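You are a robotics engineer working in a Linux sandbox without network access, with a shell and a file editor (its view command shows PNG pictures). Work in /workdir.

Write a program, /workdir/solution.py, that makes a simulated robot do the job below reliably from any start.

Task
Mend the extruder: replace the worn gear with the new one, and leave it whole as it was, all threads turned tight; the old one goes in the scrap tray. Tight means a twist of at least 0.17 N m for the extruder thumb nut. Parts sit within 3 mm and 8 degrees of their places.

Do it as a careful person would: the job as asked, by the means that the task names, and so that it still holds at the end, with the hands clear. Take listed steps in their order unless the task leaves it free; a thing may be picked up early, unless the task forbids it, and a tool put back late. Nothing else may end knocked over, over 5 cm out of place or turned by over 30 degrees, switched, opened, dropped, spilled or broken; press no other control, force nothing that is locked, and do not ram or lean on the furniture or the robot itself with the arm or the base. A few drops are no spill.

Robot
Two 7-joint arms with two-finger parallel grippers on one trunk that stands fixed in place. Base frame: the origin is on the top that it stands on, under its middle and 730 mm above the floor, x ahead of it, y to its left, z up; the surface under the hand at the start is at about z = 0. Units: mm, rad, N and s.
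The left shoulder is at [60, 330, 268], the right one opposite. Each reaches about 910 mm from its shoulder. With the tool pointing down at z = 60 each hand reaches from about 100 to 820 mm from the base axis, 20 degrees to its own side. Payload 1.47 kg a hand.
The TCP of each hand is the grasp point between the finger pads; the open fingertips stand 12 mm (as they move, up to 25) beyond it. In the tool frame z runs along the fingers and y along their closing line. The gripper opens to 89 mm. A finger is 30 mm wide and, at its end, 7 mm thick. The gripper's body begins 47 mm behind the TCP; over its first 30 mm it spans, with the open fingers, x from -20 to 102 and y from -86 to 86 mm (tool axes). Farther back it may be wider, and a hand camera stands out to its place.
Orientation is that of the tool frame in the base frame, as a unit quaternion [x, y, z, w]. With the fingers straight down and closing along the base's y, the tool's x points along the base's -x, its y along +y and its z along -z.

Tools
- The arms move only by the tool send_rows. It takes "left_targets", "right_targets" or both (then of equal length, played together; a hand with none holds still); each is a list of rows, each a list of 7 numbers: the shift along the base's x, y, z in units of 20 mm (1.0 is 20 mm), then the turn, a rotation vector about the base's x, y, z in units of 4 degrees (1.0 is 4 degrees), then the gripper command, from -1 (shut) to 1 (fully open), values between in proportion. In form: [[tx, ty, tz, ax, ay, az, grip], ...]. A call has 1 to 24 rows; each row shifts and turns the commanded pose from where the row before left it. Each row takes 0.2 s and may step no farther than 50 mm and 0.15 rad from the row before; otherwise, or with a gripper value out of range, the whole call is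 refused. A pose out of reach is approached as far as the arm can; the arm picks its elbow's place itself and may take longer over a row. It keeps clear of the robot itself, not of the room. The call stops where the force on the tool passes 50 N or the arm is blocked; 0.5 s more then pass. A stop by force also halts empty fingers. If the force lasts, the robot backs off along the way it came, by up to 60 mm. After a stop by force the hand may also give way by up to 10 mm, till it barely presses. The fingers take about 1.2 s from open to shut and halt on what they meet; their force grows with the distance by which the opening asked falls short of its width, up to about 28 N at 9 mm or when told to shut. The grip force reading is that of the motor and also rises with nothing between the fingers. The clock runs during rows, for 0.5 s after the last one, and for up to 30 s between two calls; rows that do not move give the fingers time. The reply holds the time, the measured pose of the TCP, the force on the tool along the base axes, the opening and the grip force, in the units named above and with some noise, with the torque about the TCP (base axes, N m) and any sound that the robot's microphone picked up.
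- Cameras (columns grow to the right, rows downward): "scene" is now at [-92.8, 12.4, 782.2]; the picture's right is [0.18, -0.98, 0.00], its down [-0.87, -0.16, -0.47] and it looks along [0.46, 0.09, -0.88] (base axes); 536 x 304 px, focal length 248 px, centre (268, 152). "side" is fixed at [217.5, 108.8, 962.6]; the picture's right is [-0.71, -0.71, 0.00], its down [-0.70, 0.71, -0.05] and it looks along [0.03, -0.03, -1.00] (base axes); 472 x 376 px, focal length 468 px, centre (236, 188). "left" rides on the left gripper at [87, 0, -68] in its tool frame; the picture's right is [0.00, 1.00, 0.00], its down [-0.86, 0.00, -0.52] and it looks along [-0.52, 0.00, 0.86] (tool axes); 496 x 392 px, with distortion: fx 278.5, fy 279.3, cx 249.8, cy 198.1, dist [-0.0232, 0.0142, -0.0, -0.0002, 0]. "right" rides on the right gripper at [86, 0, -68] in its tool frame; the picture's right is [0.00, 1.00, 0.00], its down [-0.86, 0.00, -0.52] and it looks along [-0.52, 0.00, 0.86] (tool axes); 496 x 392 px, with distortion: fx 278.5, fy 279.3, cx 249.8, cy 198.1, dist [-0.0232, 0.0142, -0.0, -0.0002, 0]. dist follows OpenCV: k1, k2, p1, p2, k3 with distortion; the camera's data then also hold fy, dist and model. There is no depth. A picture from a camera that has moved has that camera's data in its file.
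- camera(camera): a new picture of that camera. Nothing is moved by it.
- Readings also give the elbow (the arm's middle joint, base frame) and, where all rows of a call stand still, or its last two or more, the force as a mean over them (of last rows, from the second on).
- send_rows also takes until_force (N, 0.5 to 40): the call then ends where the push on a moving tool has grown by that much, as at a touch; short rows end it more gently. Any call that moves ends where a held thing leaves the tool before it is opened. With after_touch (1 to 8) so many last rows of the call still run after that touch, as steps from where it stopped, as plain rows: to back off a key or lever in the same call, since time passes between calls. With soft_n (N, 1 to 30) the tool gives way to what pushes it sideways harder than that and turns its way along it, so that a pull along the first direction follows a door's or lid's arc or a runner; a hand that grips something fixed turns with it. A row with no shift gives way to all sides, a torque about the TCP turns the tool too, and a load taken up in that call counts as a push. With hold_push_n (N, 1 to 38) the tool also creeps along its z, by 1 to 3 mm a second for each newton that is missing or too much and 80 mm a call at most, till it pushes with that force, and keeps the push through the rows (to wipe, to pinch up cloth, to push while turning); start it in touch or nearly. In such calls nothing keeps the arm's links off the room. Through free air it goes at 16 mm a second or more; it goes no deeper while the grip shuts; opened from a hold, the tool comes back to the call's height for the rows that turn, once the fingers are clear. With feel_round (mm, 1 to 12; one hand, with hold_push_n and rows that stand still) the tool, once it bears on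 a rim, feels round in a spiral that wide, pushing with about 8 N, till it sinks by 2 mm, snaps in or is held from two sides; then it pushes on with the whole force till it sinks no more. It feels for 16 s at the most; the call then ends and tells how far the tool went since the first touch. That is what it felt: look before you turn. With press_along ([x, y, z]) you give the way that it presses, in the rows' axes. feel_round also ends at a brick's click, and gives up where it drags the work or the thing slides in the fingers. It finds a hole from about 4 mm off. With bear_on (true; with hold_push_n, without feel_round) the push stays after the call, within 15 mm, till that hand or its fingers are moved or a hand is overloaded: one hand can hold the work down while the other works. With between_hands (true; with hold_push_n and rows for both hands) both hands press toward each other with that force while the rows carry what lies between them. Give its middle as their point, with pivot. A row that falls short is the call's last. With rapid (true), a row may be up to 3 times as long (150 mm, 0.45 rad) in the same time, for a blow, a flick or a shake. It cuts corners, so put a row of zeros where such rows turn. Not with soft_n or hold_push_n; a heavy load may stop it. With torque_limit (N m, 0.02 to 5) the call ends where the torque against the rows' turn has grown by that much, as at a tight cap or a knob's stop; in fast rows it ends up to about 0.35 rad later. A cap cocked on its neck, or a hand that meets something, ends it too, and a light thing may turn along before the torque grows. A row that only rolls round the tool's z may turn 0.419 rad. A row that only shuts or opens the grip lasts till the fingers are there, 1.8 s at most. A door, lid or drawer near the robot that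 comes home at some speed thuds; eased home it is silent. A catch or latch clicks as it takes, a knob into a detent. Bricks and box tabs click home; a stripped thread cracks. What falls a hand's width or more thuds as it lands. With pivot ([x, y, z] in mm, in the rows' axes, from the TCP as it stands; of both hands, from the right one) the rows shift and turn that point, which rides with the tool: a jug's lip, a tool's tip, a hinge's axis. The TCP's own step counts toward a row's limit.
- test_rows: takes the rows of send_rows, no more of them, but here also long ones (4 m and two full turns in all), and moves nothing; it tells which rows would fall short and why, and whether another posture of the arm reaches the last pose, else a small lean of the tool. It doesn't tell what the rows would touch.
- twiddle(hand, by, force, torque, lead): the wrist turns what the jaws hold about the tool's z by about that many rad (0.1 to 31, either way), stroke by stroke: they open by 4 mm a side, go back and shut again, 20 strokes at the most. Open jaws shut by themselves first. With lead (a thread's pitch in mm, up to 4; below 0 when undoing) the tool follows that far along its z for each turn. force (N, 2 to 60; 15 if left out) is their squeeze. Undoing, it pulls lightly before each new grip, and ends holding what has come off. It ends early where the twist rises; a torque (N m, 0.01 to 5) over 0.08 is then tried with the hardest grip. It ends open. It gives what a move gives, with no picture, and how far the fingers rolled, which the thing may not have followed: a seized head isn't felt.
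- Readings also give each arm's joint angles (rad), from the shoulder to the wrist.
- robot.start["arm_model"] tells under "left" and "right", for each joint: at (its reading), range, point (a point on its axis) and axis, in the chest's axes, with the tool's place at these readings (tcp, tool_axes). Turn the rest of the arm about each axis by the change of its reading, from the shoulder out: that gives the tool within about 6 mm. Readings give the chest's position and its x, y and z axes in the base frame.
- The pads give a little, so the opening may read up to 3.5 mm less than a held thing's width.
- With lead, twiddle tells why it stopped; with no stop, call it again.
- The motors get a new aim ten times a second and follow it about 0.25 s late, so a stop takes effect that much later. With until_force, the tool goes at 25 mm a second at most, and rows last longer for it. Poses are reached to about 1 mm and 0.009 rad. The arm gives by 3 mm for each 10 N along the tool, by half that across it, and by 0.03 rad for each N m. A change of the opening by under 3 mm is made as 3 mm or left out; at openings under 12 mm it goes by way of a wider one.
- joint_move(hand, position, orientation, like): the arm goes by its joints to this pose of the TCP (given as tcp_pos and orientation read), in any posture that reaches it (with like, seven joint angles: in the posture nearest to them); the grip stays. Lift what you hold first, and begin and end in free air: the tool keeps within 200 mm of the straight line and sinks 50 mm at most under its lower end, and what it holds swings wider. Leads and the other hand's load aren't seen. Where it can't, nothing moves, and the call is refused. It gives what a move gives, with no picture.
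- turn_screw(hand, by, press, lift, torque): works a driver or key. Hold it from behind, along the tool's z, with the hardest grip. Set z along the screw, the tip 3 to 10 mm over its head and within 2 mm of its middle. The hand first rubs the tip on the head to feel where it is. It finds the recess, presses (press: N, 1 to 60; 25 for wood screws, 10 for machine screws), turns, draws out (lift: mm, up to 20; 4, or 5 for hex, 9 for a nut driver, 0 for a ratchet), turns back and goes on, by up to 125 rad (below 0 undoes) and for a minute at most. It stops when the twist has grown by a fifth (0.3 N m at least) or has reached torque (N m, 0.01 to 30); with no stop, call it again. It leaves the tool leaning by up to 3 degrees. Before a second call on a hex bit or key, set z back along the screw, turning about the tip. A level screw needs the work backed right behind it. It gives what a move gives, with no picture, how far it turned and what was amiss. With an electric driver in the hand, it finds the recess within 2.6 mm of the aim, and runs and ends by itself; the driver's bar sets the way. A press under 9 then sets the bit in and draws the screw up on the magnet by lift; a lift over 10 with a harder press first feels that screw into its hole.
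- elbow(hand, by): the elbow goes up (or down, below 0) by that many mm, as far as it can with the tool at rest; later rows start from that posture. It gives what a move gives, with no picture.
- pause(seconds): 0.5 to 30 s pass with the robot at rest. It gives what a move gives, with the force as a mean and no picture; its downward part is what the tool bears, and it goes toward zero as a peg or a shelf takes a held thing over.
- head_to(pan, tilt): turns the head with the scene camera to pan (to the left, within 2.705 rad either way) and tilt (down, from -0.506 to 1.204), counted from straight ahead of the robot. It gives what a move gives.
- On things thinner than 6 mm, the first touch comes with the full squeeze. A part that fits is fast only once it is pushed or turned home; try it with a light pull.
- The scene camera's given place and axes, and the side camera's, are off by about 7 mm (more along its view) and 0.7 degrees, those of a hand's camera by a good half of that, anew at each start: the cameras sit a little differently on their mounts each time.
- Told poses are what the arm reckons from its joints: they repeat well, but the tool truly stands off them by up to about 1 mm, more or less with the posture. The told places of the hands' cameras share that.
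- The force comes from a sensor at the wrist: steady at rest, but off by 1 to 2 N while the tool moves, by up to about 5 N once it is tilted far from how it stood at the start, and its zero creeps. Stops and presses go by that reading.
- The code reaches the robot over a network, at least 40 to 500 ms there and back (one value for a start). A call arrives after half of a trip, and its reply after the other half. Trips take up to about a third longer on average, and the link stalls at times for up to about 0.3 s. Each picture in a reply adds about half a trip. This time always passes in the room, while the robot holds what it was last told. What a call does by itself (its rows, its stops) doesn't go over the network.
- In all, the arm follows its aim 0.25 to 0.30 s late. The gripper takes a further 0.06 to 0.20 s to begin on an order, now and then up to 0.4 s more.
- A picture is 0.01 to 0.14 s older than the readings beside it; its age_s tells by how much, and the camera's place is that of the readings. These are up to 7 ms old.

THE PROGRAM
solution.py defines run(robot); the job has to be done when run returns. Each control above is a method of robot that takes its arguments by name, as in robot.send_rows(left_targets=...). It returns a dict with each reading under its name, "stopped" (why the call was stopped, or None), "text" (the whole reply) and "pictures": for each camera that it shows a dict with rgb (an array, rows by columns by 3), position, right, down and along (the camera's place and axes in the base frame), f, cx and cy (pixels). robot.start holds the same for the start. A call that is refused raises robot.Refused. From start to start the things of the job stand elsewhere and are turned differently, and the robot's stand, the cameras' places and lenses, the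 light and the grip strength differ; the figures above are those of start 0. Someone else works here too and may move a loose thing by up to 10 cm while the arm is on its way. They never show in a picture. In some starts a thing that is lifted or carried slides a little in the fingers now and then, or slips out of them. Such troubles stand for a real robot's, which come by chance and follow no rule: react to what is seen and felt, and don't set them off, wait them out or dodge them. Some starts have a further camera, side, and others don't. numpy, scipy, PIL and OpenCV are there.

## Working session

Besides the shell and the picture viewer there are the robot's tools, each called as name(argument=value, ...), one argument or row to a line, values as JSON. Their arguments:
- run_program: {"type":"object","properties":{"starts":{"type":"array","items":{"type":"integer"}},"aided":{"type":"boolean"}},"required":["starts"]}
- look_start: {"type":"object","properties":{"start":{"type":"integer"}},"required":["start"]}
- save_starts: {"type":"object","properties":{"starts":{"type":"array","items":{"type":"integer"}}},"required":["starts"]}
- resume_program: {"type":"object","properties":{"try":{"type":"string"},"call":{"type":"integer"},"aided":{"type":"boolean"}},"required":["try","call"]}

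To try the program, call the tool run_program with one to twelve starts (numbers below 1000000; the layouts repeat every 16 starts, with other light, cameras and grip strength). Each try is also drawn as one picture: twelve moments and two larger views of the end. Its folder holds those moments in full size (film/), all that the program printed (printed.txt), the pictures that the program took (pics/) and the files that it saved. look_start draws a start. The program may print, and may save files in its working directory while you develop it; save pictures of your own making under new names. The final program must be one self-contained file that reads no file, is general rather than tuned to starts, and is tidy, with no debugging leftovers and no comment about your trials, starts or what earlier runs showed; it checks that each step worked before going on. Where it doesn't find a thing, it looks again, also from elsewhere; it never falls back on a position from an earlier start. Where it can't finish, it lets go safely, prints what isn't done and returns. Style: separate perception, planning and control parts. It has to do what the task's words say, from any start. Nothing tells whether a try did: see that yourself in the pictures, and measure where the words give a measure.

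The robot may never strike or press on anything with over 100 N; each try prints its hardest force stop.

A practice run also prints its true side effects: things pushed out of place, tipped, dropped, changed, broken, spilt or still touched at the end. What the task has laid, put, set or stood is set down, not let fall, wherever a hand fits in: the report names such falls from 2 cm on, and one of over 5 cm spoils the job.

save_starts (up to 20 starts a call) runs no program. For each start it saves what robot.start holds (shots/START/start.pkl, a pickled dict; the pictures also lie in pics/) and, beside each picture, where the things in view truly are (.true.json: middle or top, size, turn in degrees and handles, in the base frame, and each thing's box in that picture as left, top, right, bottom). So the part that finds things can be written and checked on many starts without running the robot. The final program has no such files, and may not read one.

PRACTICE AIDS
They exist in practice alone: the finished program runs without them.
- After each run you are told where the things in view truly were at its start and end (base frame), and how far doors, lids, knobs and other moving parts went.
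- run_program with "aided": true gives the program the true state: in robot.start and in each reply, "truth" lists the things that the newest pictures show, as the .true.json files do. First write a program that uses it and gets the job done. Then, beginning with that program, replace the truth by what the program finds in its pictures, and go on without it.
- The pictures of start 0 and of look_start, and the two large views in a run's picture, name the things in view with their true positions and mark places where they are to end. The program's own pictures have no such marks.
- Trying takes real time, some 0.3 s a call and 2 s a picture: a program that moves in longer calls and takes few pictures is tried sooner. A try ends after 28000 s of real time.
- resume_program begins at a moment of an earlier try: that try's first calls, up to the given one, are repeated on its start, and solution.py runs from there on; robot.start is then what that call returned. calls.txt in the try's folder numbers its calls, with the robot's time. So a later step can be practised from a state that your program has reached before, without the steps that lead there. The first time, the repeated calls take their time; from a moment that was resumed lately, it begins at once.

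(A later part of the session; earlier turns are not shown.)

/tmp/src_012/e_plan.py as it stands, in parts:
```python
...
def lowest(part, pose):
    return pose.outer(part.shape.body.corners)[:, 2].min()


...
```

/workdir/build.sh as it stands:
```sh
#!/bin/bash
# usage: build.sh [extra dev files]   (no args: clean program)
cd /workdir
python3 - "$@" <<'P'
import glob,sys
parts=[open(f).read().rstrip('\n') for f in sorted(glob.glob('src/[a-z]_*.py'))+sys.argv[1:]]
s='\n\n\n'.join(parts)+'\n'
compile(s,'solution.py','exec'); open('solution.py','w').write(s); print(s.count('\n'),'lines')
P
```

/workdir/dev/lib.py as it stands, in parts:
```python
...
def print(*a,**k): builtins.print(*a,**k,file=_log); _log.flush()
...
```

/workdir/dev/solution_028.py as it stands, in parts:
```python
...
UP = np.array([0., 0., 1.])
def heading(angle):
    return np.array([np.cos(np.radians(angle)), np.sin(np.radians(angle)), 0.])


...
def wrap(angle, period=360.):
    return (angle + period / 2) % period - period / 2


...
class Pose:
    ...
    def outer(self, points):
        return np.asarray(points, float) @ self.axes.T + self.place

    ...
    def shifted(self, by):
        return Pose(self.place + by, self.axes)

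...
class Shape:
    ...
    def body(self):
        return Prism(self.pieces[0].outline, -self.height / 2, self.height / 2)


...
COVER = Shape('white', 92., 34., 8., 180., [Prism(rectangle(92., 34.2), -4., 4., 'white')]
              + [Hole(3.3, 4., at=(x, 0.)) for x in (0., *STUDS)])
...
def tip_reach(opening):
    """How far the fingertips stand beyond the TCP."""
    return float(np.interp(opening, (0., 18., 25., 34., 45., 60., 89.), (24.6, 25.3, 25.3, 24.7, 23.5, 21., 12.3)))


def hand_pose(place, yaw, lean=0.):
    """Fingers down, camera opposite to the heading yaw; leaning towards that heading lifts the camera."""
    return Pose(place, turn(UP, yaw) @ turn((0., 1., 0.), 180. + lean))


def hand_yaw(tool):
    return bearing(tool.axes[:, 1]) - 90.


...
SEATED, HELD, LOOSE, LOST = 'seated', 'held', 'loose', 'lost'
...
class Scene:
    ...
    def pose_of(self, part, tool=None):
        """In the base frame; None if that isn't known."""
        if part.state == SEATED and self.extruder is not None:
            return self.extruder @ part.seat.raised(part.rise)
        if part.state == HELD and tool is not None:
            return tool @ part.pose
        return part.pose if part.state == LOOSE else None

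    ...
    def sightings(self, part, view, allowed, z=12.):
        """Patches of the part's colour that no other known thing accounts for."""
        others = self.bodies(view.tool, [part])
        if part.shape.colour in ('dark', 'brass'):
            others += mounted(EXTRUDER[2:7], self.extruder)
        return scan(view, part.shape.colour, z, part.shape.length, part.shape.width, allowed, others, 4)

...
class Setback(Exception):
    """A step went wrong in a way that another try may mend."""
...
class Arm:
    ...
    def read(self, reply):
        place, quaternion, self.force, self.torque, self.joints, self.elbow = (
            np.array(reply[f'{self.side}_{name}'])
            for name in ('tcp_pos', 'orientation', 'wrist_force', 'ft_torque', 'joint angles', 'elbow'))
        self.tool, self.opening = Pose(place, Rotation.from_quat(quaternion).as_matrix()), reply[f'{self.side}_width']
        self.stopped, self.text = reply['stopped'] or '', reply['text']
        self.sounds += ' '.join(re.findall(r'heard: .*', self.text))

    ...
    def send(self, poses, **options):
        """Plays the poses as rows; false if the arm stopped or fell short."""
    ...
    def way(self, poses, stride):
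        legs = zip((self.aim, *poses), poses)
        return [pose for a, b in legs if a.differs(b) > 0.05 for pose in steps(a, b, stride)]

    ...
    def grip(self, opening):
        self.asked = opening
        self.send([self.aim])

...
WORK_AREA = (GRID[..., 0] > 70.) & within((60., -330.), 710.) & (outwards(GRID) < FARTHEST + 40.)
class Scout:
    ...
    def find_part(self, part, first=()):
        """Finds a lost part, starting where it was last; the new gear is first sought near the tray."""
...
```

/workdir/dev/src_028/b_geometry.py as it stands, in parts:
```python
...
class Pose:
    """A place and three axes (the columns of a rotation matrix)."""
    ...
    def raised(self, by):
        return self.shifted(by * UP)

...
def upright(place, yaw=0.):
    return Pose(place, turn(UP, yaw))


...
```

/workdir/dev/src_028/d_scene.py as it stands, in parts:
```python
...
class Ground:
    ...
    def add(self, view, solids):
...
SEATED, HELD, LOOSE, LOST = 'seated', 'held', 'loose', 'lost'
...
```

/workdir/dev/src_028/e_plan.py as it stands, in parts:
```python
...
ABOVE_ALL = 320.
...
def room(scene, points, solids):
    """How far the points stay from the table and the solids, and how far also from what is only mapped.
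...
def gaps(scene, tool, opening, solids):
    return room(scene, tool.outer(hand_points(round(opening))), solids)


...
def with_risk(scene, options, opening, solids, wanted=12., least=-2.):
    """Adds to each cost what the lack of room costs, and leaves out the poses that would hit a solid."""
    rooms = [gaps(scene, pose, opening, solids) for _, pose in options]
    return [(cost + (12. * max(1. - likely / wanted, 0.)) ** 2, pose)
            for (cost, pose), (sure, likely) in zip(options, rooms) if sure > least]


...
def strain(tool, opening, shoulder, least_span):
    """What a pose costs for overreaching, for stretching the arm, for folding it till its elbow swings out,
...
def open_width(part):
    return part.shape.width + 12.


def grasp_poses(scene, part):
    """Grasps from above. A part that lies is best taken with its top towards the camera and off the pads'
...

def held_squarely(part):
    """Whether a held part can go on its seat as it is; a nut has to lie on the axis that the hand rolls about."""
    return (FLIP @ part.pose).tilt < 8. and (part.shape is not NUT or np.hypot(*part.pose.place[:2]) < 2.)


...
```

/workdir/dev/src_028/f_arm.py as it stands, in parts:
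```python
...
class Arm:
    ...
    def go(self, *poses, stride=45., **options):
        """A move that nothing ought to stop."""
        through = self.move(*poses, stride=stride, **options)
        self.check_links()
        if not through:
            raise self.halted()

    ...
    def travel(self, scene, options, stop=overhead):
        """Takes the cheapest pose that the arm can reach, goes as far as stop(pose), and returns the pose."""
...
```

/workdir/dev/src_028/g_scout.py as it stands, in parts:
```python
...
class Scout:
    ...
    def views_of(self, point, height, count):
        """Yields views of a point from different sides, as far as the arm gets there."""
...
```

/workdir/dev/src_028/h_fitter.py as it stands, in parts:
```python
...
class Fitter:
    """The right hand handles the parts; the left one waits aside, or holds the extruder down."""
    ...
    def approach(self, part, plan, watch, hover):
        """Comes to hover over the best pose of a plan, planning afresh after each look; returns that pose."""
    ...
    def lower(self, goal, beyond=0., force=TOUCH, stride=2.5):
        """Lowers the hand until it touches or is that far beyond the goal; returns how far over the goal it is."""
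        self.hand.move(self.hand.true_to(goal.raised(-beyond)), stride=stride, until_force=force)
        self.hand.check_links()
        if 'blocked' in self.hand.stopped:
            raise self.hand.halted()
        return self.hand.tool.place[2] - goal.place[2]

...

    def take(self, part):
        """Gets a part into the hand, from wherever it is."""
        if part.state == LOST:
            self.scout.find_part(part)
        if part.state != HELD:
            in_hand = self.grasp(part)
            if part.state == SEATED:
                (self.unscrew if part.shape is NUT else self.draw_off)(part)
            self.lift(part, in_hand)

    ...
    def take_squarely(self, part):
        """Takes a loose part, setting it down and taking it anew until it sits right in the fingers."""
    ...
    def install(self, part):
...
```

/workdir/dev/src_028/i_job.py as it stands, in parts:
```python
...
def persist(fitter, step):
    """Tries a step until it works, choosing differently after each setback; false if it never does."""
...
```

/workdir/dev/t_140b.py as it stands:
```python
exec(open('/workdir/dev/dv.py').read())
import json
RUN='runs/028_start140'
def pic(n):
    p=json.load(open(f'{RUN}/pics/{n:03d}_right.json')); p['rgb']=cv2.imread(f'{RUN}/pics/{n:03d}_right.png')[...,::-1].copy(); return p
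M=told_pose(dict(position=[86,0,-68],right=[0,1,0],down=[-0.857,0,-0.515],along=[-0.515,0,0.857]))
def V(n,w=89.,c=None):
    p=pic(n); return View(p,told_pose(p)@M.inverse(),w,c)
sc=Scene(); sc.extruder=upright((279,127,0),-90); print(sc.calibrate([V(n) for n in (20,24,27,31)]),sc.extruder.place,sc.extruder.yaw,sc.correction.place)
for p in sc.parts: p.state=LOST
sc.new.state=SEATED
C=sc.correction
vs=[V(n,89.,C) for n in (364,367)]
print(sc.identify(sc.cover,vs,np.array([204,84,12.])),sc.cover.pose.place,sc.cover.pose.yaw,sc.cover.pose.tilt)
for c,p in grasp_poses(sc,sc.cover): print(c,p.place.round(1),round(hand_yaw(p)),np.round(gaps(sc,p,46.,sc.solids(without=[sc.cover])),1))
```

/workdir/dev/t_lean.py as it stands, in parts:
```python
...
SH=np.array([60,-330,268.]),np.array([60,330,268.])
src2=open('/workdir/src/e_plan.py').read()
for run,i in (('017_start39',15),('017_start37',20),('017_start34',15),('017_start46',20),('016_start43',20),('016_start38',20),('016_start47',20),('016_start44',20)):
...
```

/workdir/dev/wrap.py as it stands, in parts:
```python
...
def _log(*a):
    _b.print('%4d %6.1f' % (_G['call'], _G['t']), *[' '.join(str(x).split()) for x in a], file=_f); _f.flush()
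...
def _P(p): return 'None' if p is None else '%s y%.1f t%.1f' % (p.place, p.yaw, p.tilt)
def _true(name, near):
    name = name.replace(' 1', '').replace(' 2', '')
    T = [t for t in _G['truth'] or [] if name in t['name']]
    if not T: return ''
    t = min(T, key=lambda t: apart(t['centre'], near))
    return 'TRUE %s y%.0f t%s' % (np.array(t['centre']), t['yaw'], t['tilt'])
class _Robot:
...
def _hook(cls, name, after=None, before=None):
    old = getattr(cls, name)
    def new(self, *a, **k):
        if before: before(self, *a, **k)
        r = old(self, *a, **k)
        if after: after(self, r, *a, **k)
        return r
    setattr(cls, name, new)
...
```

```bash
cd /workdir; python3 - <<'E'
import re
p='src/e_plan.py'; s=open(p).read()
s=s.replace('''def held_squarely(part):''','''def hemmed_in(scene, part):
    """Whether a loose part lies so close to something that no grasp leaves the fingers room."""
    solids = scene.solids(without=[part])
    return all(gaps(scene, pose, open_width(part), solids)[1] < 1. for _, pose in grasp_poses(scene, part))


def pinning_poses(scene, part):
    """Poses in which shut fingers stand on a flat part, best along it and on its middle."""
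    spots = [(abs(x), scene.pose_of(part).outer((x, 0., part.shape.height / 2))) for x in (0., 25., -25.)]
    return [(cost + 0.2 * abs(wrap(angle, 180.)), hand_pose(spot + tip_reach(0.) * UP, part.pose.yaw + angle))
            for cost, spot in spots for angle in range(0, 360, 30)]


def way_out(scene, part):
    """The shift along the table by which a flat part gains room soonest."""
    outline, solids = part.shape.body.outline, scene.solids(without=[part])
    rim = part.pose.outer(np.c_[outline, np.zeros(len(outline))])
    rim[:, 2] = lowest(part, part.pose) + 6.
    return max((35. * heading(angle) for angle in range(0, 360, 15)),
               key=lambda shift: sum(room(scene, rim + share * shift, solids)[1] for share in (0.3, 0.6, 1.)))


def held_squarely(part):''')
open(p,'w').write(s)
p='src/h_fitter.py'; s=open(p).read()
s=s.replace('''    def take(self, part):
        """Gets a part into the hand, from wherever it is."""
        if part.state == LOST:
            self.scout.find_part(part)
''','''    def drag_clear(self, part):
        """Draws a flat part out into the open, with the shut fingertips pressed on top of it."""
        hand = self.hand
        hand.grip(0.)
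        goal = self.approach(part, pinning_poses, self.scout.watch, 14.)
        if not -5. < self.lower(goal, 7., 3., 1.5) < 9.:
            raise Setback(f'the fingertips did not meet the {part.name}')
        shift = way_out(self.scene, part)
        part.state, part.pose = LOST, part.pose.shifted(shift)
        hand.send([hand.aim] * 3 + hand.way([hand.aim.shifted(shift)], 2.5), hold_push_n=5.)
        self.scout.find_part(part)

    def take(self, part):
        """Gets a part into the hand, from wherever it is."""
        if part.state == LOST:
            self.scout.find_part(part)
        if part.state == LOOSE and part.shape is COVER and hemmed_in(self.scene, part):
            self.drag_clear(part)
''')
open(p,'w').write(s)
E
cat >> dev/t_140b.py <<'E'
print('axes',Rotation.from_matrix(C.axes).as_rotvec(degrees=True).round(3).tolist(),C.place.round(2).tolist())
print(hemmed_in(sc,sc.cover),way_out(sc,sc.cover))
for c,p in with_risk(sc,pinning_poses(sc,sc.cover),0.,sc.solids(without=[sc.cover]))[:14]: print(round(c),p.place.round(1),round(hand_yaw(p)),round(strain(p,0.,np.array([60,-330,268.]),350.)))
for n in (351,354,357,360):
    v=V(n,89.,C); print(n,[(q.name,[x.place.round() for x in sc.sightings(q,v,WORK_AREA)]) for q in (sc.spinner,sc.nuts[0])])
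E
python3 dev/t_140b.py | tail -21
```

```text
50.0 [203.1  75.9  26.5] -91 [-4.4 -4.4]
axes [0.221, -0.346, -0.302] [-2.13, 2.94, 4.71]
True [-35.   0.   0.]
26 [203.3  83.9  32.6] 89 0
46 [203.3  83.9  32.6] -241 0
27 [203.3  83.9  32.6] -211 0
146 [203.3  83.9  32.6] -181 0
192 [203.3  83.9  32.6] -151 0
159 [203.3  83.9  32.6] -121 0
71 [203.3  83.9  32.6] -91 0
24 [203.3  83.9  32.6] -61 0
27 [203.3  83.9  32.6] -31 0
49 [203.3  83.9  32.6] -1 0
28 [203.3  83.9  32.6] 29 0
9 [203.3  83.9  32.6] 59 0
60 [204.  108.9  32.6] 89 0
197 [204.  108.9  32.6] -181 0
351 [('spinner', [array([406., 102.,  12.])]), ('thumb nut 1', [array([406.,  34.,  12.]), array([394., 162.,  12.]), array([304., 110.,  12.])])]
354 [('spinner', [array([406., 102.,  12.])]), ('thumb nut 1', [array([408.,  34.,  12.]), array([396., 160.,  12.]), array([294., 110.,  12.])])]
357 [('spinner', [array([404., 100.,  12.])]), ('thumb nut 1', [array([406.,  32.,  12.]), array([394., 158.,  12.])])]
360 [('spinner', [array([404., 102.,  12.]), array([558., -14.,  12.])]), ('thumb nut 1', [array([404.,  32.,  12.]), array([394., 160.,  12.]), array([558.,  28.,  12.])])]
```

```bash
cd /workdir; cat > dev/t_drag.py <<'E'
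# ---- dev only: resume from 028_start140 call 325
def _job(robot):
    fitter = Fitter(robot); sc = fitter.scene
    fitter.hand.asked = 89.
    sc.extruder = upright((277.3, 126.8, 0.), -89.5); sc.tray = upright((430, -128, 20), -90.)
    sc.correction = Pose((-2.13, 2.94, 4.71), Rotation.from_rotvec((0.221, -0.346, -0.302), degrees=True).as_matrix())
    sc.new.state = SEATED
    sc.worn.state, sc.worn.pose = LOOSE, upright((430, -128, 23))
    for p, at in ((sc.spinner, (405, 101, 7.5)), (sc.nuts[0], (405, 33, 6.5)), (sc.nuts[1], (394, 160, 6.5))): p.state, p.pose = LOOSE, upright(at)
    sc.cover.state, sc.cover.pose = LOOSE, upright((204, 84, 4), -92.)
    for v in fitter.scout.views_of(sc.extruder.place, ABOVE_ALL, 3): sc.ground.add(v, sc.solids())
    sc.cover.state = LOST
    c, hand = sc.cover, fitter.hand
    def put(x, y, z, yaw):
        tool = hand_pose((0, 0, 0), yaw)
        goal = hand.travel(sc, [(0., tool.shifted(np.array([x, y, z + 4.]) - tool.outer(c.pose.place)))])
        hand.go(goal.raised(22.), stride=30.); fitter.lower(goal, 12., 3.); pose = hand.tool @ c.pose
        hand.grip(open_width(c)); hand.go(hand.aim.raised(35.), stride=10.); c.state, c.pose = LOST, pose
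    print('1 real case', persist(fitter, lambda: fitter.take_squarely(c)))
    # along the middle of the base's long side, finger's width off it
    put(194., 127., 0., 90.)
    global way_out, hemmed_in
    good = way_out; way_out = lambda s, p: np.array([15., 0., 0.])
    fitter.scout.find_part(c); fitter.drag_clear(c); way_out = good
    print('2 wholly along', persist(fitter, lambda: fitter.take_squarely(c)))
    # one end resting on the base
    put(196., 160., 12., 180.)
    print('3 end on base', persist(fitter, lambda: fitter.take_squarely(c)))
    print('4 fit', persist(fitter, lambda: fitter.install(c)))
_run = _job
_hook(Fitter, 'drag_clear', before=lambda s, p: _log('* drag', _P(p.pose), _true(p.name, p.pose.place)))
E
./build.sh dev/wrap.py dev/t_drag.py
```

```text
2069 lines
```

resume_program(
  try="028_start140",
  call=325,
  aided=true,
)

```text
start 140: the program ran to its end; ended at 689 s after 202 calls; force stops 0; side effects: none; picture: runs/029_start140/film.png
truly, at the start (base frame, mm): extruder motor middle [279.0, 127.0, 50.0], turned -90.0 degrees; new gear middle [203.0, 1.0, 10.0], turned 116.0 degrees; extruder cover middle [279.0, 127.0, 84.0], turned -90.0 degrees; extruder thumb nut middle [279.0, 163.0, 94.0], turned -90.0 degrees; extruder thumb nut middle [279.0, 91.0, 94.0], turned -90.0 degrees; shaft spinner middle [279.0, 127.0, 98.0], turned -90.0 degrees; scrap top [421.0, -125.0, 11.0], turned 101.0 degrees; scrap tray middle [422.0, -125.0, 17.0], turned 101.0 degrees; spares kit board middle [318.0, -123.0, 9.0], turned -90.0 degrees; extruder leaflet middle [579.0, 127.0, 133.0], turned -90.0 degrees; fixings kit board middle [298.0, 378.0, 10.0], turned -90.0 degrees; teal t-shirt middle [317.0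, -378.0, 42.0], its own corners (two of the hem, then the upper outer ends) [[222.0, -388.0, 2.0], [338.0, -365.0, 1.0], [222.0, -452.0, 10.0], [240.0, -314.0, 3.0]], the middle of its top edge [401.0, -430.0, 10.0], 11% lying open; red parts tray middle [827.0, 502.0, 143.0], turned -135.0 degrees; orange cloth middle [299.0, 609.0, 13.0], its own corners [[205.0, 715.0, 1.0], [213.0, 515.0, 1.0], [399.0, 520.0, 1.0], [372.0, 700.0, 8.0]], 40% lying open; hex key middle [820.0, 622.0, 133.0], turned -135.0 degrees
truly, at the end (base frame, mm): extruder motor middle [282.0, 129.0, 50.0], turned -93.0 degrees; new gear middle [282.0, 129.0, 68.0], turned 43.0 degrees; extruder cover middle [282.0, 129.0, 84.0], turned -92.0 degrees; extruder thumb nut middle [399.0, 160.0, 7.0], turned -35.0 degrees; extruder thumb nut middle [410.0, 30.0, 7.0], turned 40.0 degrees; shaft spinner middle [409.0, 100.0, 8.0], turned -91.0 degrees; scrap top [429.0, -128.0, 9.0], turned 93.0 degrees; spares kit board middle [318.0, -123.0, 9.0], turned -90.0 degrees; fixings kit board middle [298.0, 378.0, 10.0], turned -90.0 degrees; extruder leaflet middle [579.0, 127.0, 133.0], turned -90.0 degrees; orange cloth middle [299.0, 609.0, 13.0], its own corners [[205.0, 715.0, 1.0], [213.0, 515.0, 1.0], [399.0, 520.0, 1.0], [372.0, 700.0, 8.0]], 40% lying open; scrap tray middle [430.0, -128.0, 16.0], turned 93.0 degrees
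497 1 real case True
606 2 wholly along True
670 3 end on base True
688 4 fit True
cpu 29 calls 202 pics 47
```

```bash
cd /workdir; grep -v '  ? ' runs/029_start140/log.txt | cut -c1-210 | grep -v -E 'look [0-9]|sightings' | sed -n '8,175p'
```

```text
  12  444.6 > r 4 [-58.4 -8.8 -60. ] r-30  = [159.7 83.4 259.8] y-0 l0.2 q-114 F [-0.3 -0.1 0.1] T0.02 w88.8 
  12  444.6 travel r [160. 84. 260.] y0 l0 cost 0 +0 of 35 q [ 20. -16. 52.] sw 64
  15  447.3 > r 4 [ 42. 2. -110.] r0  = [201.8 85.3 150. ] y0 l0.0 q-109 F [-0.5 0.1 -0.2] T0.01 w88.8 
  15  447.3 travel r [202. 86. 150.] y0 l0 cost 0 +0 of 36 q [16. 0. 56.] sw -0
  18  450.8 > r 8 [0. 0. 0.] r-180  = [201.9 85.3 149.9] y-180 l0.3 q71 F [-0.2 -0.3 0.2] T0.02 w88.8 
  18  450.8 travel r [202. 86. 150.] y-180 l0 cost 0 +0 of 36 q [19. 0. 52.] sw -1
  19  450.8 identify cover [202. 86. 12.] True [204.3 83.8 4. ] y-91.4 t0.0 TRUE [204. 84. 4.] y-92 t0
  19  450.8 * drag [204.3 83.8 4. ] y-91.4 t0.0 TRUE [204. 84. 4.] y-92 t0
  20  455.2 > r 1 [0. 0. 0.] r0  = [201.9 85.3 149.8] y-180 l0.3 q71 F [-0.3 -0.1 0. ] T0.02 w0.0 
  22  456.9 > r 3 [ 2.3 -2.2 0. ] r-31  = [204.1 83.1 149.5] y-211 l0.3 q101 F [-0.3 0. 0.1] T0.02 w0.0 
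  22  456.9 travel r [204.3 83.8 32.6] y-211 l0 cost 36 +0 of 32 q [19. -0. 52.] sw 0
  23  456.9 loose cover True 0.76/184 [203. 84.4 4. ] y-91.3 t0.0 TRUE [204. 84. 4.] y-92 t0
  24  458.9 > r 5 [ -1.1 1.3 -98.4] r0  = [203.1 85. 50.8] y-211 l0.3 q119 F [-0.2 0. 0.1] T0.01 w0.0 
  25  458.9 loose cover True 0.79/138 [203.6 84.2 4. ] y-91.5 t0.0 TRUE [204. 84. 4.] y-92 t0
  26  460.5 > r 3 [ 0.5 -0.8 -5. ] r-0  = [204.1 84.1 46.7] y-211 l0.3 q119 F [-0.4 0.2 0.1] T0.02 w0.0 
  27  463.7 > r 15 [ -0.5 0.1 -21. ] r0 {'until': 3.0} = [203.8 84. 32.1] y-211 l0.3 q121 F [-0.3 -0.3 0.3] T0.02 w0.0 stopped in row 13: touch;
  27  463.7 height -0.5 off [ 0.2 -0.2]
  28  468.0 > r 18 [-35. 0. 0.] r0 {'hold_': 5.0} = [169.6 85.6 32.3] y-211 l0.1 q125 F [0.9 0. 3.9] T0.02 w0.0 
  29  469.9 > r 6 [ 0. 0. 117.7] r0  = [168.1 83.9 146.9] y-211 l0.2 q104 F [-0.3 0.1 0. ] T0.01 w0.0 
  30  472.0 > r 1 [0. 0. 0.] r0  = [167.9 84.3 147.7] y-211 l0.2 q104 F [-0.3 0.2 0. ] T0.01 w88.8 
  32  473.8 > r 4 [ 37.1 -23.4 110. ] r1  = [205.6 61. 257.4] y-210 l0.1 q89 F [-0.1 0.1 -0.1] T0.01 w88.8 
  33  474.6 > r 1 [1.1 1.2 2.6] r-0  = [206.7 62.1 260.1] y-210 l0.2 q89 F [-0.2 0. -0.1] T0.01 w88.8 
  33  474.6 travel r [206.7 62.2 260. ] y-210 l0 cost 0 +0 of 33 q [ 19. -16. 45.] sw 58
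  36  477.2 > r 4 [ -36.7 23.8 -110. ] r-0  = [169.3 85.9 149.6] y-210 l0.3 q103 F [-0.6 0.2 0.1] T0.01 w88.8 
  36  477.2 travel r [170. 86. 150.] y-210 l0 cost 0 +0 of 35 q [20. -3. 55.] sw 11
  39  480.6 > r 8 [0. 0. 0.] r180  = [169.7 85.6 149.4] y-30 l0.4 q-77 F [-0.2 0.2 -0.1] T0.02 w88.8 
  39  480.6 travel r [170. 86. 150.] y-30 l0 cost 0 +0 of 35 q [28. -2. 47.] sw 9
  40  480.6 identify cover [170. 86. 12.] True [169.6 85.9 4. ] y-91.5 t0.0 TRUE [170. 86. 4.] y-92 t0
  40  480.6 * grasp cover loose rise 0.00 TRUE [170. 86. 4.] y-92 t0
  41  484.1 > r 1 [0. 0. 0.] r0  = [169.7 85.6 149.6] y-30 l0.4 q-77 F [-0.4 0.1 -0.3] T0.02 w45.6 
  43  485.8 > r 4 [-0.4 -0.1 0. ] r-61  = [169.5 85.7 149.5] y-92 l0.2 q-15 F [-0.5 0. 0. ] T0.02 w45.6 
  43  485.8 travel r [169.6 85.9 26.5] y-91 l0 cost 0 +0 of 10 q [27. -3. 48.] sw 10
  44  485.8 loose cover True 1.00/184 [170. 84.6 4. ] y-91.5 t0.0 TRUE [170. 86. 4.] y-92 t0
  45  487.9 > r 5 [ 0.5 -1.1 -98.3] r-0  = [169.8 84.7 51.8] y-91 l0.1 q1 F [-0.4 0. 0.2] T0.02 w45.6 
  46  487.9 loose cover True 1.00/184 [170.3 84.4 4. ] y-91.4 t0.0 TRUE [170. 86. 4.] y-92 t0
  47  489.5 > r 3 [ 0.5 -0.3 -5. ] r0  = [170.7 84.5 46.1] y-91 l0.1 q2 F [-0.4 0. 0.1] T0.02 w45.6 
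  48  491.6 > r 7 [ -0.4 -0.1 -16.2] r0 {'until': 4.0} = [169.9 84.3 30.3] y-91 l0.2 q5 F [-0.2 -0.1 0. ] T0.01 w45.6 
  48  491.6 height -0.2 off [-0.4 -0.1]
  49  492.6 > r 2 [ 0.4 0.1 -4. ] r0 {'until': 4.0} = [170.3 84.1 26.4] y-91 l0.2 q5 F [-0.4 0.2 0.2] T0.02 w45.6 
  49  492.6 height -0.1 off [ 0. -0.3]
  50  493.9 > r 1 [0. 0. 0.] r0  = [170.3 84.1 26.4] y-91 l0.2 q5 F [-0.5 0.3 0.1] T0.02 w34.1 
  51  493.9 level cover 1.00/150 [ 0. -0.2 -22.4] y-179.3 t0.2
  51  493.9 outline cover 1.00/152 [ -0.6 -0.3 -23.4] y-179.3 t0.6 change [ 0.6 0. -1. ] y0.0 t0.4 TRUE [170. 86. 4.] y-91 t0
  52  497.2 > r 11 [ 0. 0. 123.5] r0  = [170.7 84.3 149.9] y-91 l0.2 q-16 F [ 0. 0.6 -0.2] T0.01 w34.1 
  52  497.2 ## 1 real case True
  54  500.2 > r 10 [23.6 42.5 0. ] r-179  = [193.9 126.7 149.7] y90 l0.1 q168 F [-0.3 0.1 -0.3] T0.02 w34.1 
  54  500.2 travel r [194.2 127. 26.4] y90 l0 cost 0 +0 of 1 q [42. 8. 33.] sw -20
  55  501.7 > r 4 [ 0. 0. -101.6] r-0  = [194.3 126.9 47.7] y90 l0.2 q175 F [-0.3 0.3 -0.1] T0.01 w34.1 
  56  504.2 > r 14 [ -0.1 0.1 -34. ] r-0 {'until': 3.0} = [194.7 127.4 29.9] y90 l0.2 q175 F [-0.6 -0.2 0.4] T0.01 w34.1 stopped in row 10: touch;
  56  504.2 height 3.5 off [0.5 0.4]
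  57  505.3 > r 1 [0. 0. 0.] r0  = [193.8 127.3 29.8] y90 l0.3 q175 F [-2.3 0.1 -0.8] T0.01 w45.1 
  58  506.8 > r 4 [ 0. 0. 35.] r0  = [194.4 126.7 65.7] y90 l0.2 q171 F [-0.2 0. 0.1] T0.01 w45.6 
  59  508.5 > r 5 [ 0. 0. 85.1] r0  = [194.3 126.3 150.2] y90 l0.3 q166 F [-0.3 -0.1 0. ] T0.01 w45.6 
  60  510.2 > r 1 [0. 0. 0.] r0  = [194.6 126.4 150.2] y90 l0.3 q166 F [-0.4 -0.1 0.1] T0.01 w88.8 
  62  512.4 > r 6 [ 38.4 -21.8 110. ] r60  = [232.7 104.6 259.8] y-210 l0.3 q98 F [-0.3 0.1 0.1] T0.01 w88.8 
  62  512.4 travel r [232.6 105.3 260. ] y-210 l0 cost 0 +0 of 35 q [46. -2. 22.] sw 3
  65  515.1 > r 4 [ -38.5 18.7 -110. ] r-0  = [194.3 124. 150. ] y-210 l0.2 q107 F [-0.3 0. 0.1] T0.01 w88.8 
  65  515.1 travel r [194. 124. 150.] y-210 l0 cost 0 +0 of 36 q [49. 7. 25.] sw -13
  68  518.5 > r 9 [0. 0. 0.] r180  = [193.6 124.1 150. ] y-30 l0.2 q-72 F [-0.6 0.1 -0.2] T0.01 w88.8 
  68  518.5 travel r [194. 124. 150.] y-30 l0 cost 0 +0 of 36 q [36. 8. 38.] sw -23
  69  518.5 identify cover [194. 124. 12.] True [194.2 125.8 4. ] y90.5 t0.0 TRUE [194. 126. 4.] y90 t0
  69  518.5 * drag [194.2 125.8 4. ] y90.5 t0.0 TRUE [194. 126. 4.] y90 t0
  70  522.8 > r 1 [0. 0. 0.] r0  = [193.7 124. 149.9] y-30 l0.2 q-72 F [-0.4 0.1 -0.1] T0.01 w0.0 
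  72  524.3 > r 3 [0.2 1.9 0. ] r30  = [194.3 125.9 150.1] y1 l0.2 q-102 F [-0.4 -0.3 0.2] T0.01 w0.0 
  72  524.3 travel r [194.2 125.8 32.6] y0 l0 cost 18 +0 of 29 q [34. 8. 41.] sw -26
  73  524.3 loose cover True 0.92/184 [195.7 126.3 4. ] y90.6 t0.0 TRUE [194. 126. 4.] y90 t0
  74  526.3 > r 5 [ 1.4 0.4 -98.4] r0  = [195.2 125.8 52. ] y0 l0.2 q-94 F [-0.5 0.1 0.1] T0.01 w0.0 
  75  526.3 loose cover True 0.95/147 [196.3 126.6 4. ] y90.5 t0.0 TRUE [194. 126. 4.] y90 t0
  76  527.9 > r 3 [ 1.1 0.8 -5. ] r-0  = [196.5 126.5 46.4] y0 l0.2 q-93 F [-0.5 -0.2 0. ] T0.01 w0.0 
  77  531.2 > r 15 [ -0.2 0.1 -21. ] r0 {'until': 3.0} = [196.5 126.9 32. ] y0 l0.1 q-92 F [ 0. -0.3 0.6] T0.01 w0.0 stopped in row 13: touch;
  77  531.2 height -0.6 off [0.2 0.3]
  78  533.9 > r 10 [15. 0. 0.] r0 {'hold_': 5.0} = [211. 128.1 32. ] y0 l0.0 q-93 F [-2.2 -0.7 6. ] T0.00 w0.0 
  79  535.8 > r 6 [ 0. 0. 118.] r0  = [211. 126.7 147.6] y0 l0.2 q-103 F [-0.6 0. -0.3] T0.01 w0.0 
  80  537.8 > r 1 [0. 0. 0.] r0  = [211. 126.8 147.5] y0 l0.2 q-103 F [-0.2 0.1 -0.1] T0.01 w88.8 
  81  537.8 ext True 0.99/198 [279.8 127.8 0. ] y-89.7 t0.0 TRUE [278. 127. 50.] y-90 t0
  81  537.8 rise cover None 0.33/104 TRUE [209. 127. 4.] y90 t0
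  83  539.7 > r 3 [66.3 -1.3 0. ] r-0  = [278.1 125.5 147. ] y0 l0.3 q-108 F [-0.5 -0.1 -0.1] T0.02 w88.8 
  84  540.6 > r 1 [-0.8 1.3 3. ] r0  = [277.2 126.7 151. ] y0 l0.2 q-108 F [-0.4 -0.1 -0.1] T0.01 w88.8 
  84  540.6 travel r [277.3 126.8 150. ] y0 l0 cost 0 +0 of 36 q [31. 14. 36.] sw -38
  85  540.6 ext True 0.99/198 [279.8 127.1 0. ] y-89.9 t0.0 TRUE [278. 127. 50.] y-90 t0
  85  540.6 rise cover None 0.09/112 TRUE [209. 127. 4.] y90 t0
  87  543.6 > r 8 [0. 0. 0.] r-180  = [276.7 127.2 149.9] y-180 l0.2 q68 F [-0.4 0.1 -0.1] T0.01 w88.8 
  87  543.6 travel r [277.3 126.8 150. ] y-180 l0 cost 0 +0 of 36 q [49. 12. 17.] sw -16
  88  543.6 ext True 0.99/199 [276.8 126.5 0. ] y-89.5 t0.0 TRUE [278. 127. 50.] y-90 t0
  88  543.6 rise cover None 0.14/112 TRUE [209. 127. 4.] y90 t0
  90  545.7 > r 4 [-22. -0.2 110. ] r-0  = [255.1 127.1 261.1] y-180 l0.3 q68 F [-0.2 -0.2 0. ] T0.01 w88.8 
  90  545.7 travel r [255.3 126.6 260. ] y-180 l0 cost 0 +0 of 36 q [49. 4. 19.] sw -7
  93  548.4 > r 4 [ -47.3 -0.6 -110. ] r-0  = [207.3 125.6 150.1] y-180 l0.3 q75 F [-0.4 0. 0.2] T0.01 w88.8 
  93  548.4 travel r [208. 126. 150.] y-180 l0 cost 0 +0 of 36 q [52. 8. 21.] sw -13
  96  551.8 > r 8 [0. 0. 0.] r180  = [207.5 125.7 150.2] y0 l0.4 q-104 F [-0.4 -0.1 0. ] T0.01 w88.8 
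  96  551.8 travel r [208. 126. 150.] y0 l0 cost 0 +0 of 36 q [37. 8. 36.] sw -23
  97  551.8 identify cover [208. 126. 12.] True [208.8 126.8 4. ] y90.5 t0.0 TRUE [209. 127. 4.] y90 t0
  97  551.8 * drag [208.8 126.8 4. ] y90.5 t0.0 TRUE [209. 127. 4.] y90 t0
  98  555.9 > r 1 [0. 0. 0.] r0  = [207.5 125.7 150.2] y0 l0.3 q-103 F [-0.2 0. 0. ] T0.01 w0.0 
 100  558.2 > r 7 [0.8 0.8 0. ] r-119  = [208.2 127.1 150.5] y-120 l0.3 q15 F [-0.6 0.1 0. ] T0.01 w0.0 
 100  558.2 travel r [208.8 126.8 32.6] y-119 l0 cost 77 +0 of 24 q [46. 8. 27.] sw -17
 101  558.2 loose cover True 1.00/142 [208.4 125.4 4. ] y90.6 t0.0 TRUE [209. 127. 4.] y90 t0
 102  560.3 > r 5 [ 0.2 -1.7 -98.4] r0  = [209.1 124.7 51.9] y-119 l0.4 q19 F [-0.4 -0.1 -0.1] T0.01 w0.0 
 103  560.3 loose cover True 1.00/72 [209.2 125.1 4. ] y90.8 t0.0 TRUE [209. 127. 4.] y90 t0
 104  561.8 > r 3 [ 0.1 0.4 -5. ] r0  = [209.5 125.8 47.2] y-119 l0.3 q20 F [-0.2 -0.3 -0.1] T0.02 w0.0 
 105  565.1 > r 15 [ -0.3 -0.7 -21. ] r0 {'until': 3.0} = [208.7 125. 32.2] y-119 l0.3 q21 F [-0.6 0.2 0.2] T0.02 w0.0 stopped in row 13: touch;
 105  565.1 height -0.4 off [-0.5 -0.1]
 106  569.4 > r 18 [-35. 0. 0.] r0 {'hold_': 5.0} = [175.9 126.5 32. ] y-119 l0.4 q25 F [1. 0.2 4.6] T0.02 w0.0 
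 107  571.3 > r 6 [ 0. 0. 118.] r0  = [174.1 124.6 147.7] y-119 l0.3 q18 F [-0.3 -0.1 -0.3] T0.01 w0.0 
 108  573.4 > r 1 [0. 0. 0.] r0  = [174.1 124.7 147.5] y-119 l0.3 q18 F [-0.2 -0.1 -0.1] T0.01 w88.8 
 109  573.4 ? right hand would fall short: row 2, 3, 4, 5, 6 (row 2: the arm would meet the other arm; short by 31.0 mm and 0.0 rad; no clear posture reaches the last pose from here; i
 110  573.4 ? right hand would fall short: row 4, 5, 6 (row 4: the arm would meet the other arm; short by 31.0 mm and 0.0 rad; no clear posture reaches the last pose from here; it does
 111  573.4 ? right hand would fall short: row 4, 5, 6 (row 4: the arm would meet the other arm; short by 11.0 mm and 0.017 rad; no clear posture reaches the last pose from here; it do
 112  573.4 ? right hand would fall short: row 5, 6 (row 5: the arm would meet the other arm; short by 26.0 mm and 0.0 rad; no clear posture reaches the last pose from here; it does wi
 114  576.0 > r 5 [ 36.4 20.6 110. ] r-31  = [210.1 146.1 257.7] y-150 l0.5 q44 F [-0.3 -0.3 0.1] T0.02 w88.8 
 115  576.9 > r 1 [2.2 1. 2.3] r0  = [212.2 146.7 259.4] y-150 l0.2 q44 F [-0.3 -0.2 -0.1] T0.01 w88.8 
 115  576.9 travel r [212.3 147.1 260. ] y-150 l0 cost 0 +0 of 35 q [50. 5. 23.] sw -9
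 118  579.4 > r 4 [ -36.3 -21.1 -110. ] r0  = [176.3 125.2 149.3] y-150 l0.1 q48 F [-0.5 0.1 0. ] T0.01 w88.8 
 118  579.4 travel r [176. 126. 150.] y-150 l0 cost 0 +0 of 36 q [51. 6. 25.] sw -13
 120  579.4 ? right hand would fall short: row 3, 4, 5, 6, 7 (row 3: the arm would meet the other arm; short by 0.0 mm and 0.349 rad; another posture of the arm reaches the last pose)
 121  579.4 ? right hand would fall short: row 3, 4, 5, 6, 7 (row 3: the arm would meet the other arm; short by 0.0 mm and 0.349 rad; another posture of the arm reaches the last pose)
 123  586.0 > r 22 [-0. -0. -0.] r180  = [175.6 126.2 149.9] y30 l0.3 q-135 F [0. 0.1 0.1] T0.00 w88.8 
 123  586.0 travel r [176. 126. 150.] y30 l0 cost 0 +0 of 36 q [78. 6. -2.] sw 1
 124  586.0 identify cover [176. 126. 12.] True [175.8 127. 4. ] y90.8 t0.0 TRUE [175. 127. 4.] y90 t0
 124  586.0 * grasp cover loose rise 0.00 TRUE [175. 127. 4.] y90 t0
 125  589.7 > r 1 [0. 0. 0.] r0  = [175.7 125.8 149.7] y30 l0.2 q-135 F [-0.3 -0.1 -0.1] T0.00 w46.3 
 126  589.7 ? right hand would fall short: row 4, 5, 6, 7 (row 4: the arm would meet the other arm; short by 0.0 mm and 0.768 rad; another posture of the arm reaches the last pose)
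 127  589.7 ? right hand would fall short: row 4, 5, 6, 7 (row 4: the arm would meet the other arm; short by 0.0 mm and 0.628 rad; another posture of the arm reaches the last pose)
 129  595.0 > r 20 [-0.4 9. -0. ] r-119  = [175.4 135.2 149.7] y-89 l0.0 q-13 F [-0.2 0.5 0.2] T0.01 w46.3 
 129  595.0 travel r [175.6 135. 26.5] y-89 l0 cost 225 +0 of 1 q [58. 8. 18.] sw -11
 130  595.0 loose cover True 1.00/184 [176.1 125.4 4. ] y90.9 t0.0 TRUE [175. 127. 4.] y90 t0
 131  597.0 > r 5 [ 0.5 -1.8 -98.3] r0  = [176.8 132.9 51.2] y-89 l0.2 q-10 F [-0.4 0. 0.2] T0.01 w46.3 
 132  597.0 loose cover True 1.00/184 [176.3 125.7 4. ] y91.0 t0.0 TRUE [175. 127. 4.] y90 t0
 133  598.6 > r 3 [-0.6 0.8 -5. ] r0  = [175.3 133.8 46.4] y-89 l0.2 q-10 F [-0.4 0. 0.2] T0.01 w46.3 
 134  600.6 > r 7 [ 0.9 -0.1 -16.2] r0 {'until': 4.0} = [177.1 133.5 30.4] y-89 l0.2 q-10 F [-0.2 -0.1 0. ] T0.01 w46.3 
 134  600.6 height -0.1 off [ 0.9 -0.2]
 135  601.7 > r 2 [-0.9 0.2 -4. ] r0 {'until': 4.0} = [175.4 133.5 25.6] y-89 l0.2 q-9 F [ 0. -0.1 -0.1] T0.01 w46.3 
 135  601.7 height -0.9 off [-0.8 -0.2]
 136  603.0 > r 1 [0. 0. 0.] r0  = [175.7 133.5 26.7] y-89 l0.2 q-9 F [-0.1 -0.3 -0.2] T0.01 w34.1 
 137  603.0 level cover 0.81/151 [ -7.4 -0.4 -21.6] y0.5 t0.2
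 137  603.0 outline cover 1.00/152 [ -9. -0.4 -23.6] y0.6 t0.5 change [-1.6 -0. -2. ] y0.1 t0.3 TRUE [175. 127. 4.] y92 t0
 138  606.2 > r 11 [ 0. 0. 123.5] r0  = [175.6 133.5 149.5] y-89 l0.2 q-14 F [-0.3 0. -0.3] T0.01 w34.1 
 138  606.2 ## 2 wholly along True
 140  608.1 > r 5 [27.9 26.3 0. ] r-91  = [203.3 160.6 149.7] y-180 l0.2 q75 F [-0.3 -0.2 -0.2] T0.01 w34.1 
 140  608.1 travel r [203.4 160.4 37.6] y-180 l0 cost 0 +0 of 1 q [67. 13. 8.] sw -8
 141  609.7 > r 4 [ 0. 0. -90.4] r-0  = [201.9 160. 58.4] y-180 l0.2 q75 F [-3.4 0. -0.7] T-0.04 w34.1 
 142  610.9 > r 14 [ 1.5 0.4 -34. ] r-0 {'until': 3.0} = [201.9 160.7 57.4] y-180 l0.1 q75 F [-2.6 0.8 0.5] T-0.02 w34.1 stopped in row 3: touch;
 142  610.9 height 19.8 off [-1.5 0.3]
 143  612.4 > r 1 [0. 0. 0.] r0  = [203.6 159.8 57.1] y-180 l0.1 q75 F [-0.2 -0.1 -0.1] T0.01 w46.1 
 144  613.9 > r 4 [ 0. 0. 35.] r0  = [203.4 160.4 92.8] y-180 l0.1 q75 F [-0.4 -0.2 -0.3] T0.01 w46.1 
 145  615.1 > r 3 [ 0. 0. 57.5] r0  = [203.7 160.2 150.7] y-180 l0.2 q74 F [-0.2 -0.2 0.4] T0.00 w46.1 
 146  616.8 > r 1 [0. 0. 0.] r0  = [203.6 160.3 150.4] y-180 l0.1 q74 F [-0.1 -0.1 0. ] T0.01 w88.3 
 148  618.6 > r 4 [ 35. -0.1 110. ] r0  = [238.9 160. 260. ] y-180 l0.1 q70 F [ 0.1 -0.1 0.2] T0.02 w88.3 
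 148  618.6 travel r [238.5 160.3 260. ] y-180 l0 cost 0 +0 of 36 q [66. 9. 5.] sw -3
 151  621.3 > r 4 [ -42.5 -0.3 -110. ] r-0  = [195.8 159.6 149.6] y-180 l0.3 q75 F [-0.4 0.1 0.2] T0.01 w88.3 
 151  621.3 travel r [196. 160. 150.] y-180 l0 cost 0 +0 of 36 q [68. 12. 7.] sw -7
 153  621.3 ? right hand would fall short: row 4, 5, 6, 7 (row 4: the arm would meet the other arm; short by 0.0 mm and 1.379 rad; another posture of the arm reaches the last pose)
 154  621.3 ? right hand would fall short: row 4, 5, 6, 7 (row 4: the arm would meet the other arm; short by 0.0 mm and 1.379 rad; another posture of the arm reaches the last pose)
 156  628.2 > r 22 [-0. -0. 0.] r180  = [195.6 159.6 150. ] y0 l0.2 q-112 F [-0.2 -0.5 -0.1] T0.01 w88.3 
 156  628.2 travel r [196. 160. 150.] y0 l0 cost 0 +0 of 36 q [101. 14. -28.] sw 29
 157  628.2 identify cover [196. 160. 12.] True [196.6 160. 13.2] y-0.5 t11.4 TRUE [197. 160. 12.] y-1 t10
 157  628.2 * grasp cover loose rise 0.00 TRUE [197. 160. 12.] y-1 t10
 158  632.0 > r 1 [0. 0. 0.] r0  = [195.5 159.4 149.6] y0 l0.1 q-112 F [-0.3 -0.2 -0.1] T0.01 w46.3 
 160  633.3 > r 2 [0.6 0. 0. ] r-0  = [196.9 159.5 149.6] y-0 l0.2 q-111 F [-0.3 0.1 0. ] T0.01 w46.3 
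 160  633.3 travel r [196.6 160. 35.7] y-0 l0 cost 1 +0 of 10 q [101. 14. -28.] sw 30
 161  633.3 loose cover True 1.00/174 [197.7 160.6 13.5] y-0.5 t11.4 TRUE [197. 160. 12.] y-1 t10
 162  635.3 > r 5 [ 0.8 1.1 -88.8] r0  = [197.9 161. 61.2] y-0 l0.2 q-115 F [-0.7 0.1 -0.3] T0.01 w46.3 
 163  635.3 loose cover True 0.90/174 [197.5 161.1 13.4] y-0.4 t11.4 TRUE [197. 160. 12.] y-1 t10
 164  636.9 > r 3 [-0.4 0.1 -5. ] r0  = [196.7 160.7 55.7] y-0 l0.1 q-116 F [-0.3 -0.3 0. ] T0.01 w46.3 
 165  639.0 > r 7 [ 0.8 0.4 -16.2] r0 {'until': 4.0} = [197.8 161.4 39.5] y-0 l0.2 q-118 F [-0.3 -0.2 -0.1] T0.01 w46.3 
 165  639.0 height -0.4 off [0.3 0.3]
 166  640.0 > r 2 [-0.3 -0.3 -4. ] r0 {'until': 4.0} = [197.9 161.3 36. ] y-0 l0.1 q-118 F [-0.4 -0.1 -0.3] T0.02 w46.3 
 166  640.0 height 0.1 off [0.4 0.2]
```

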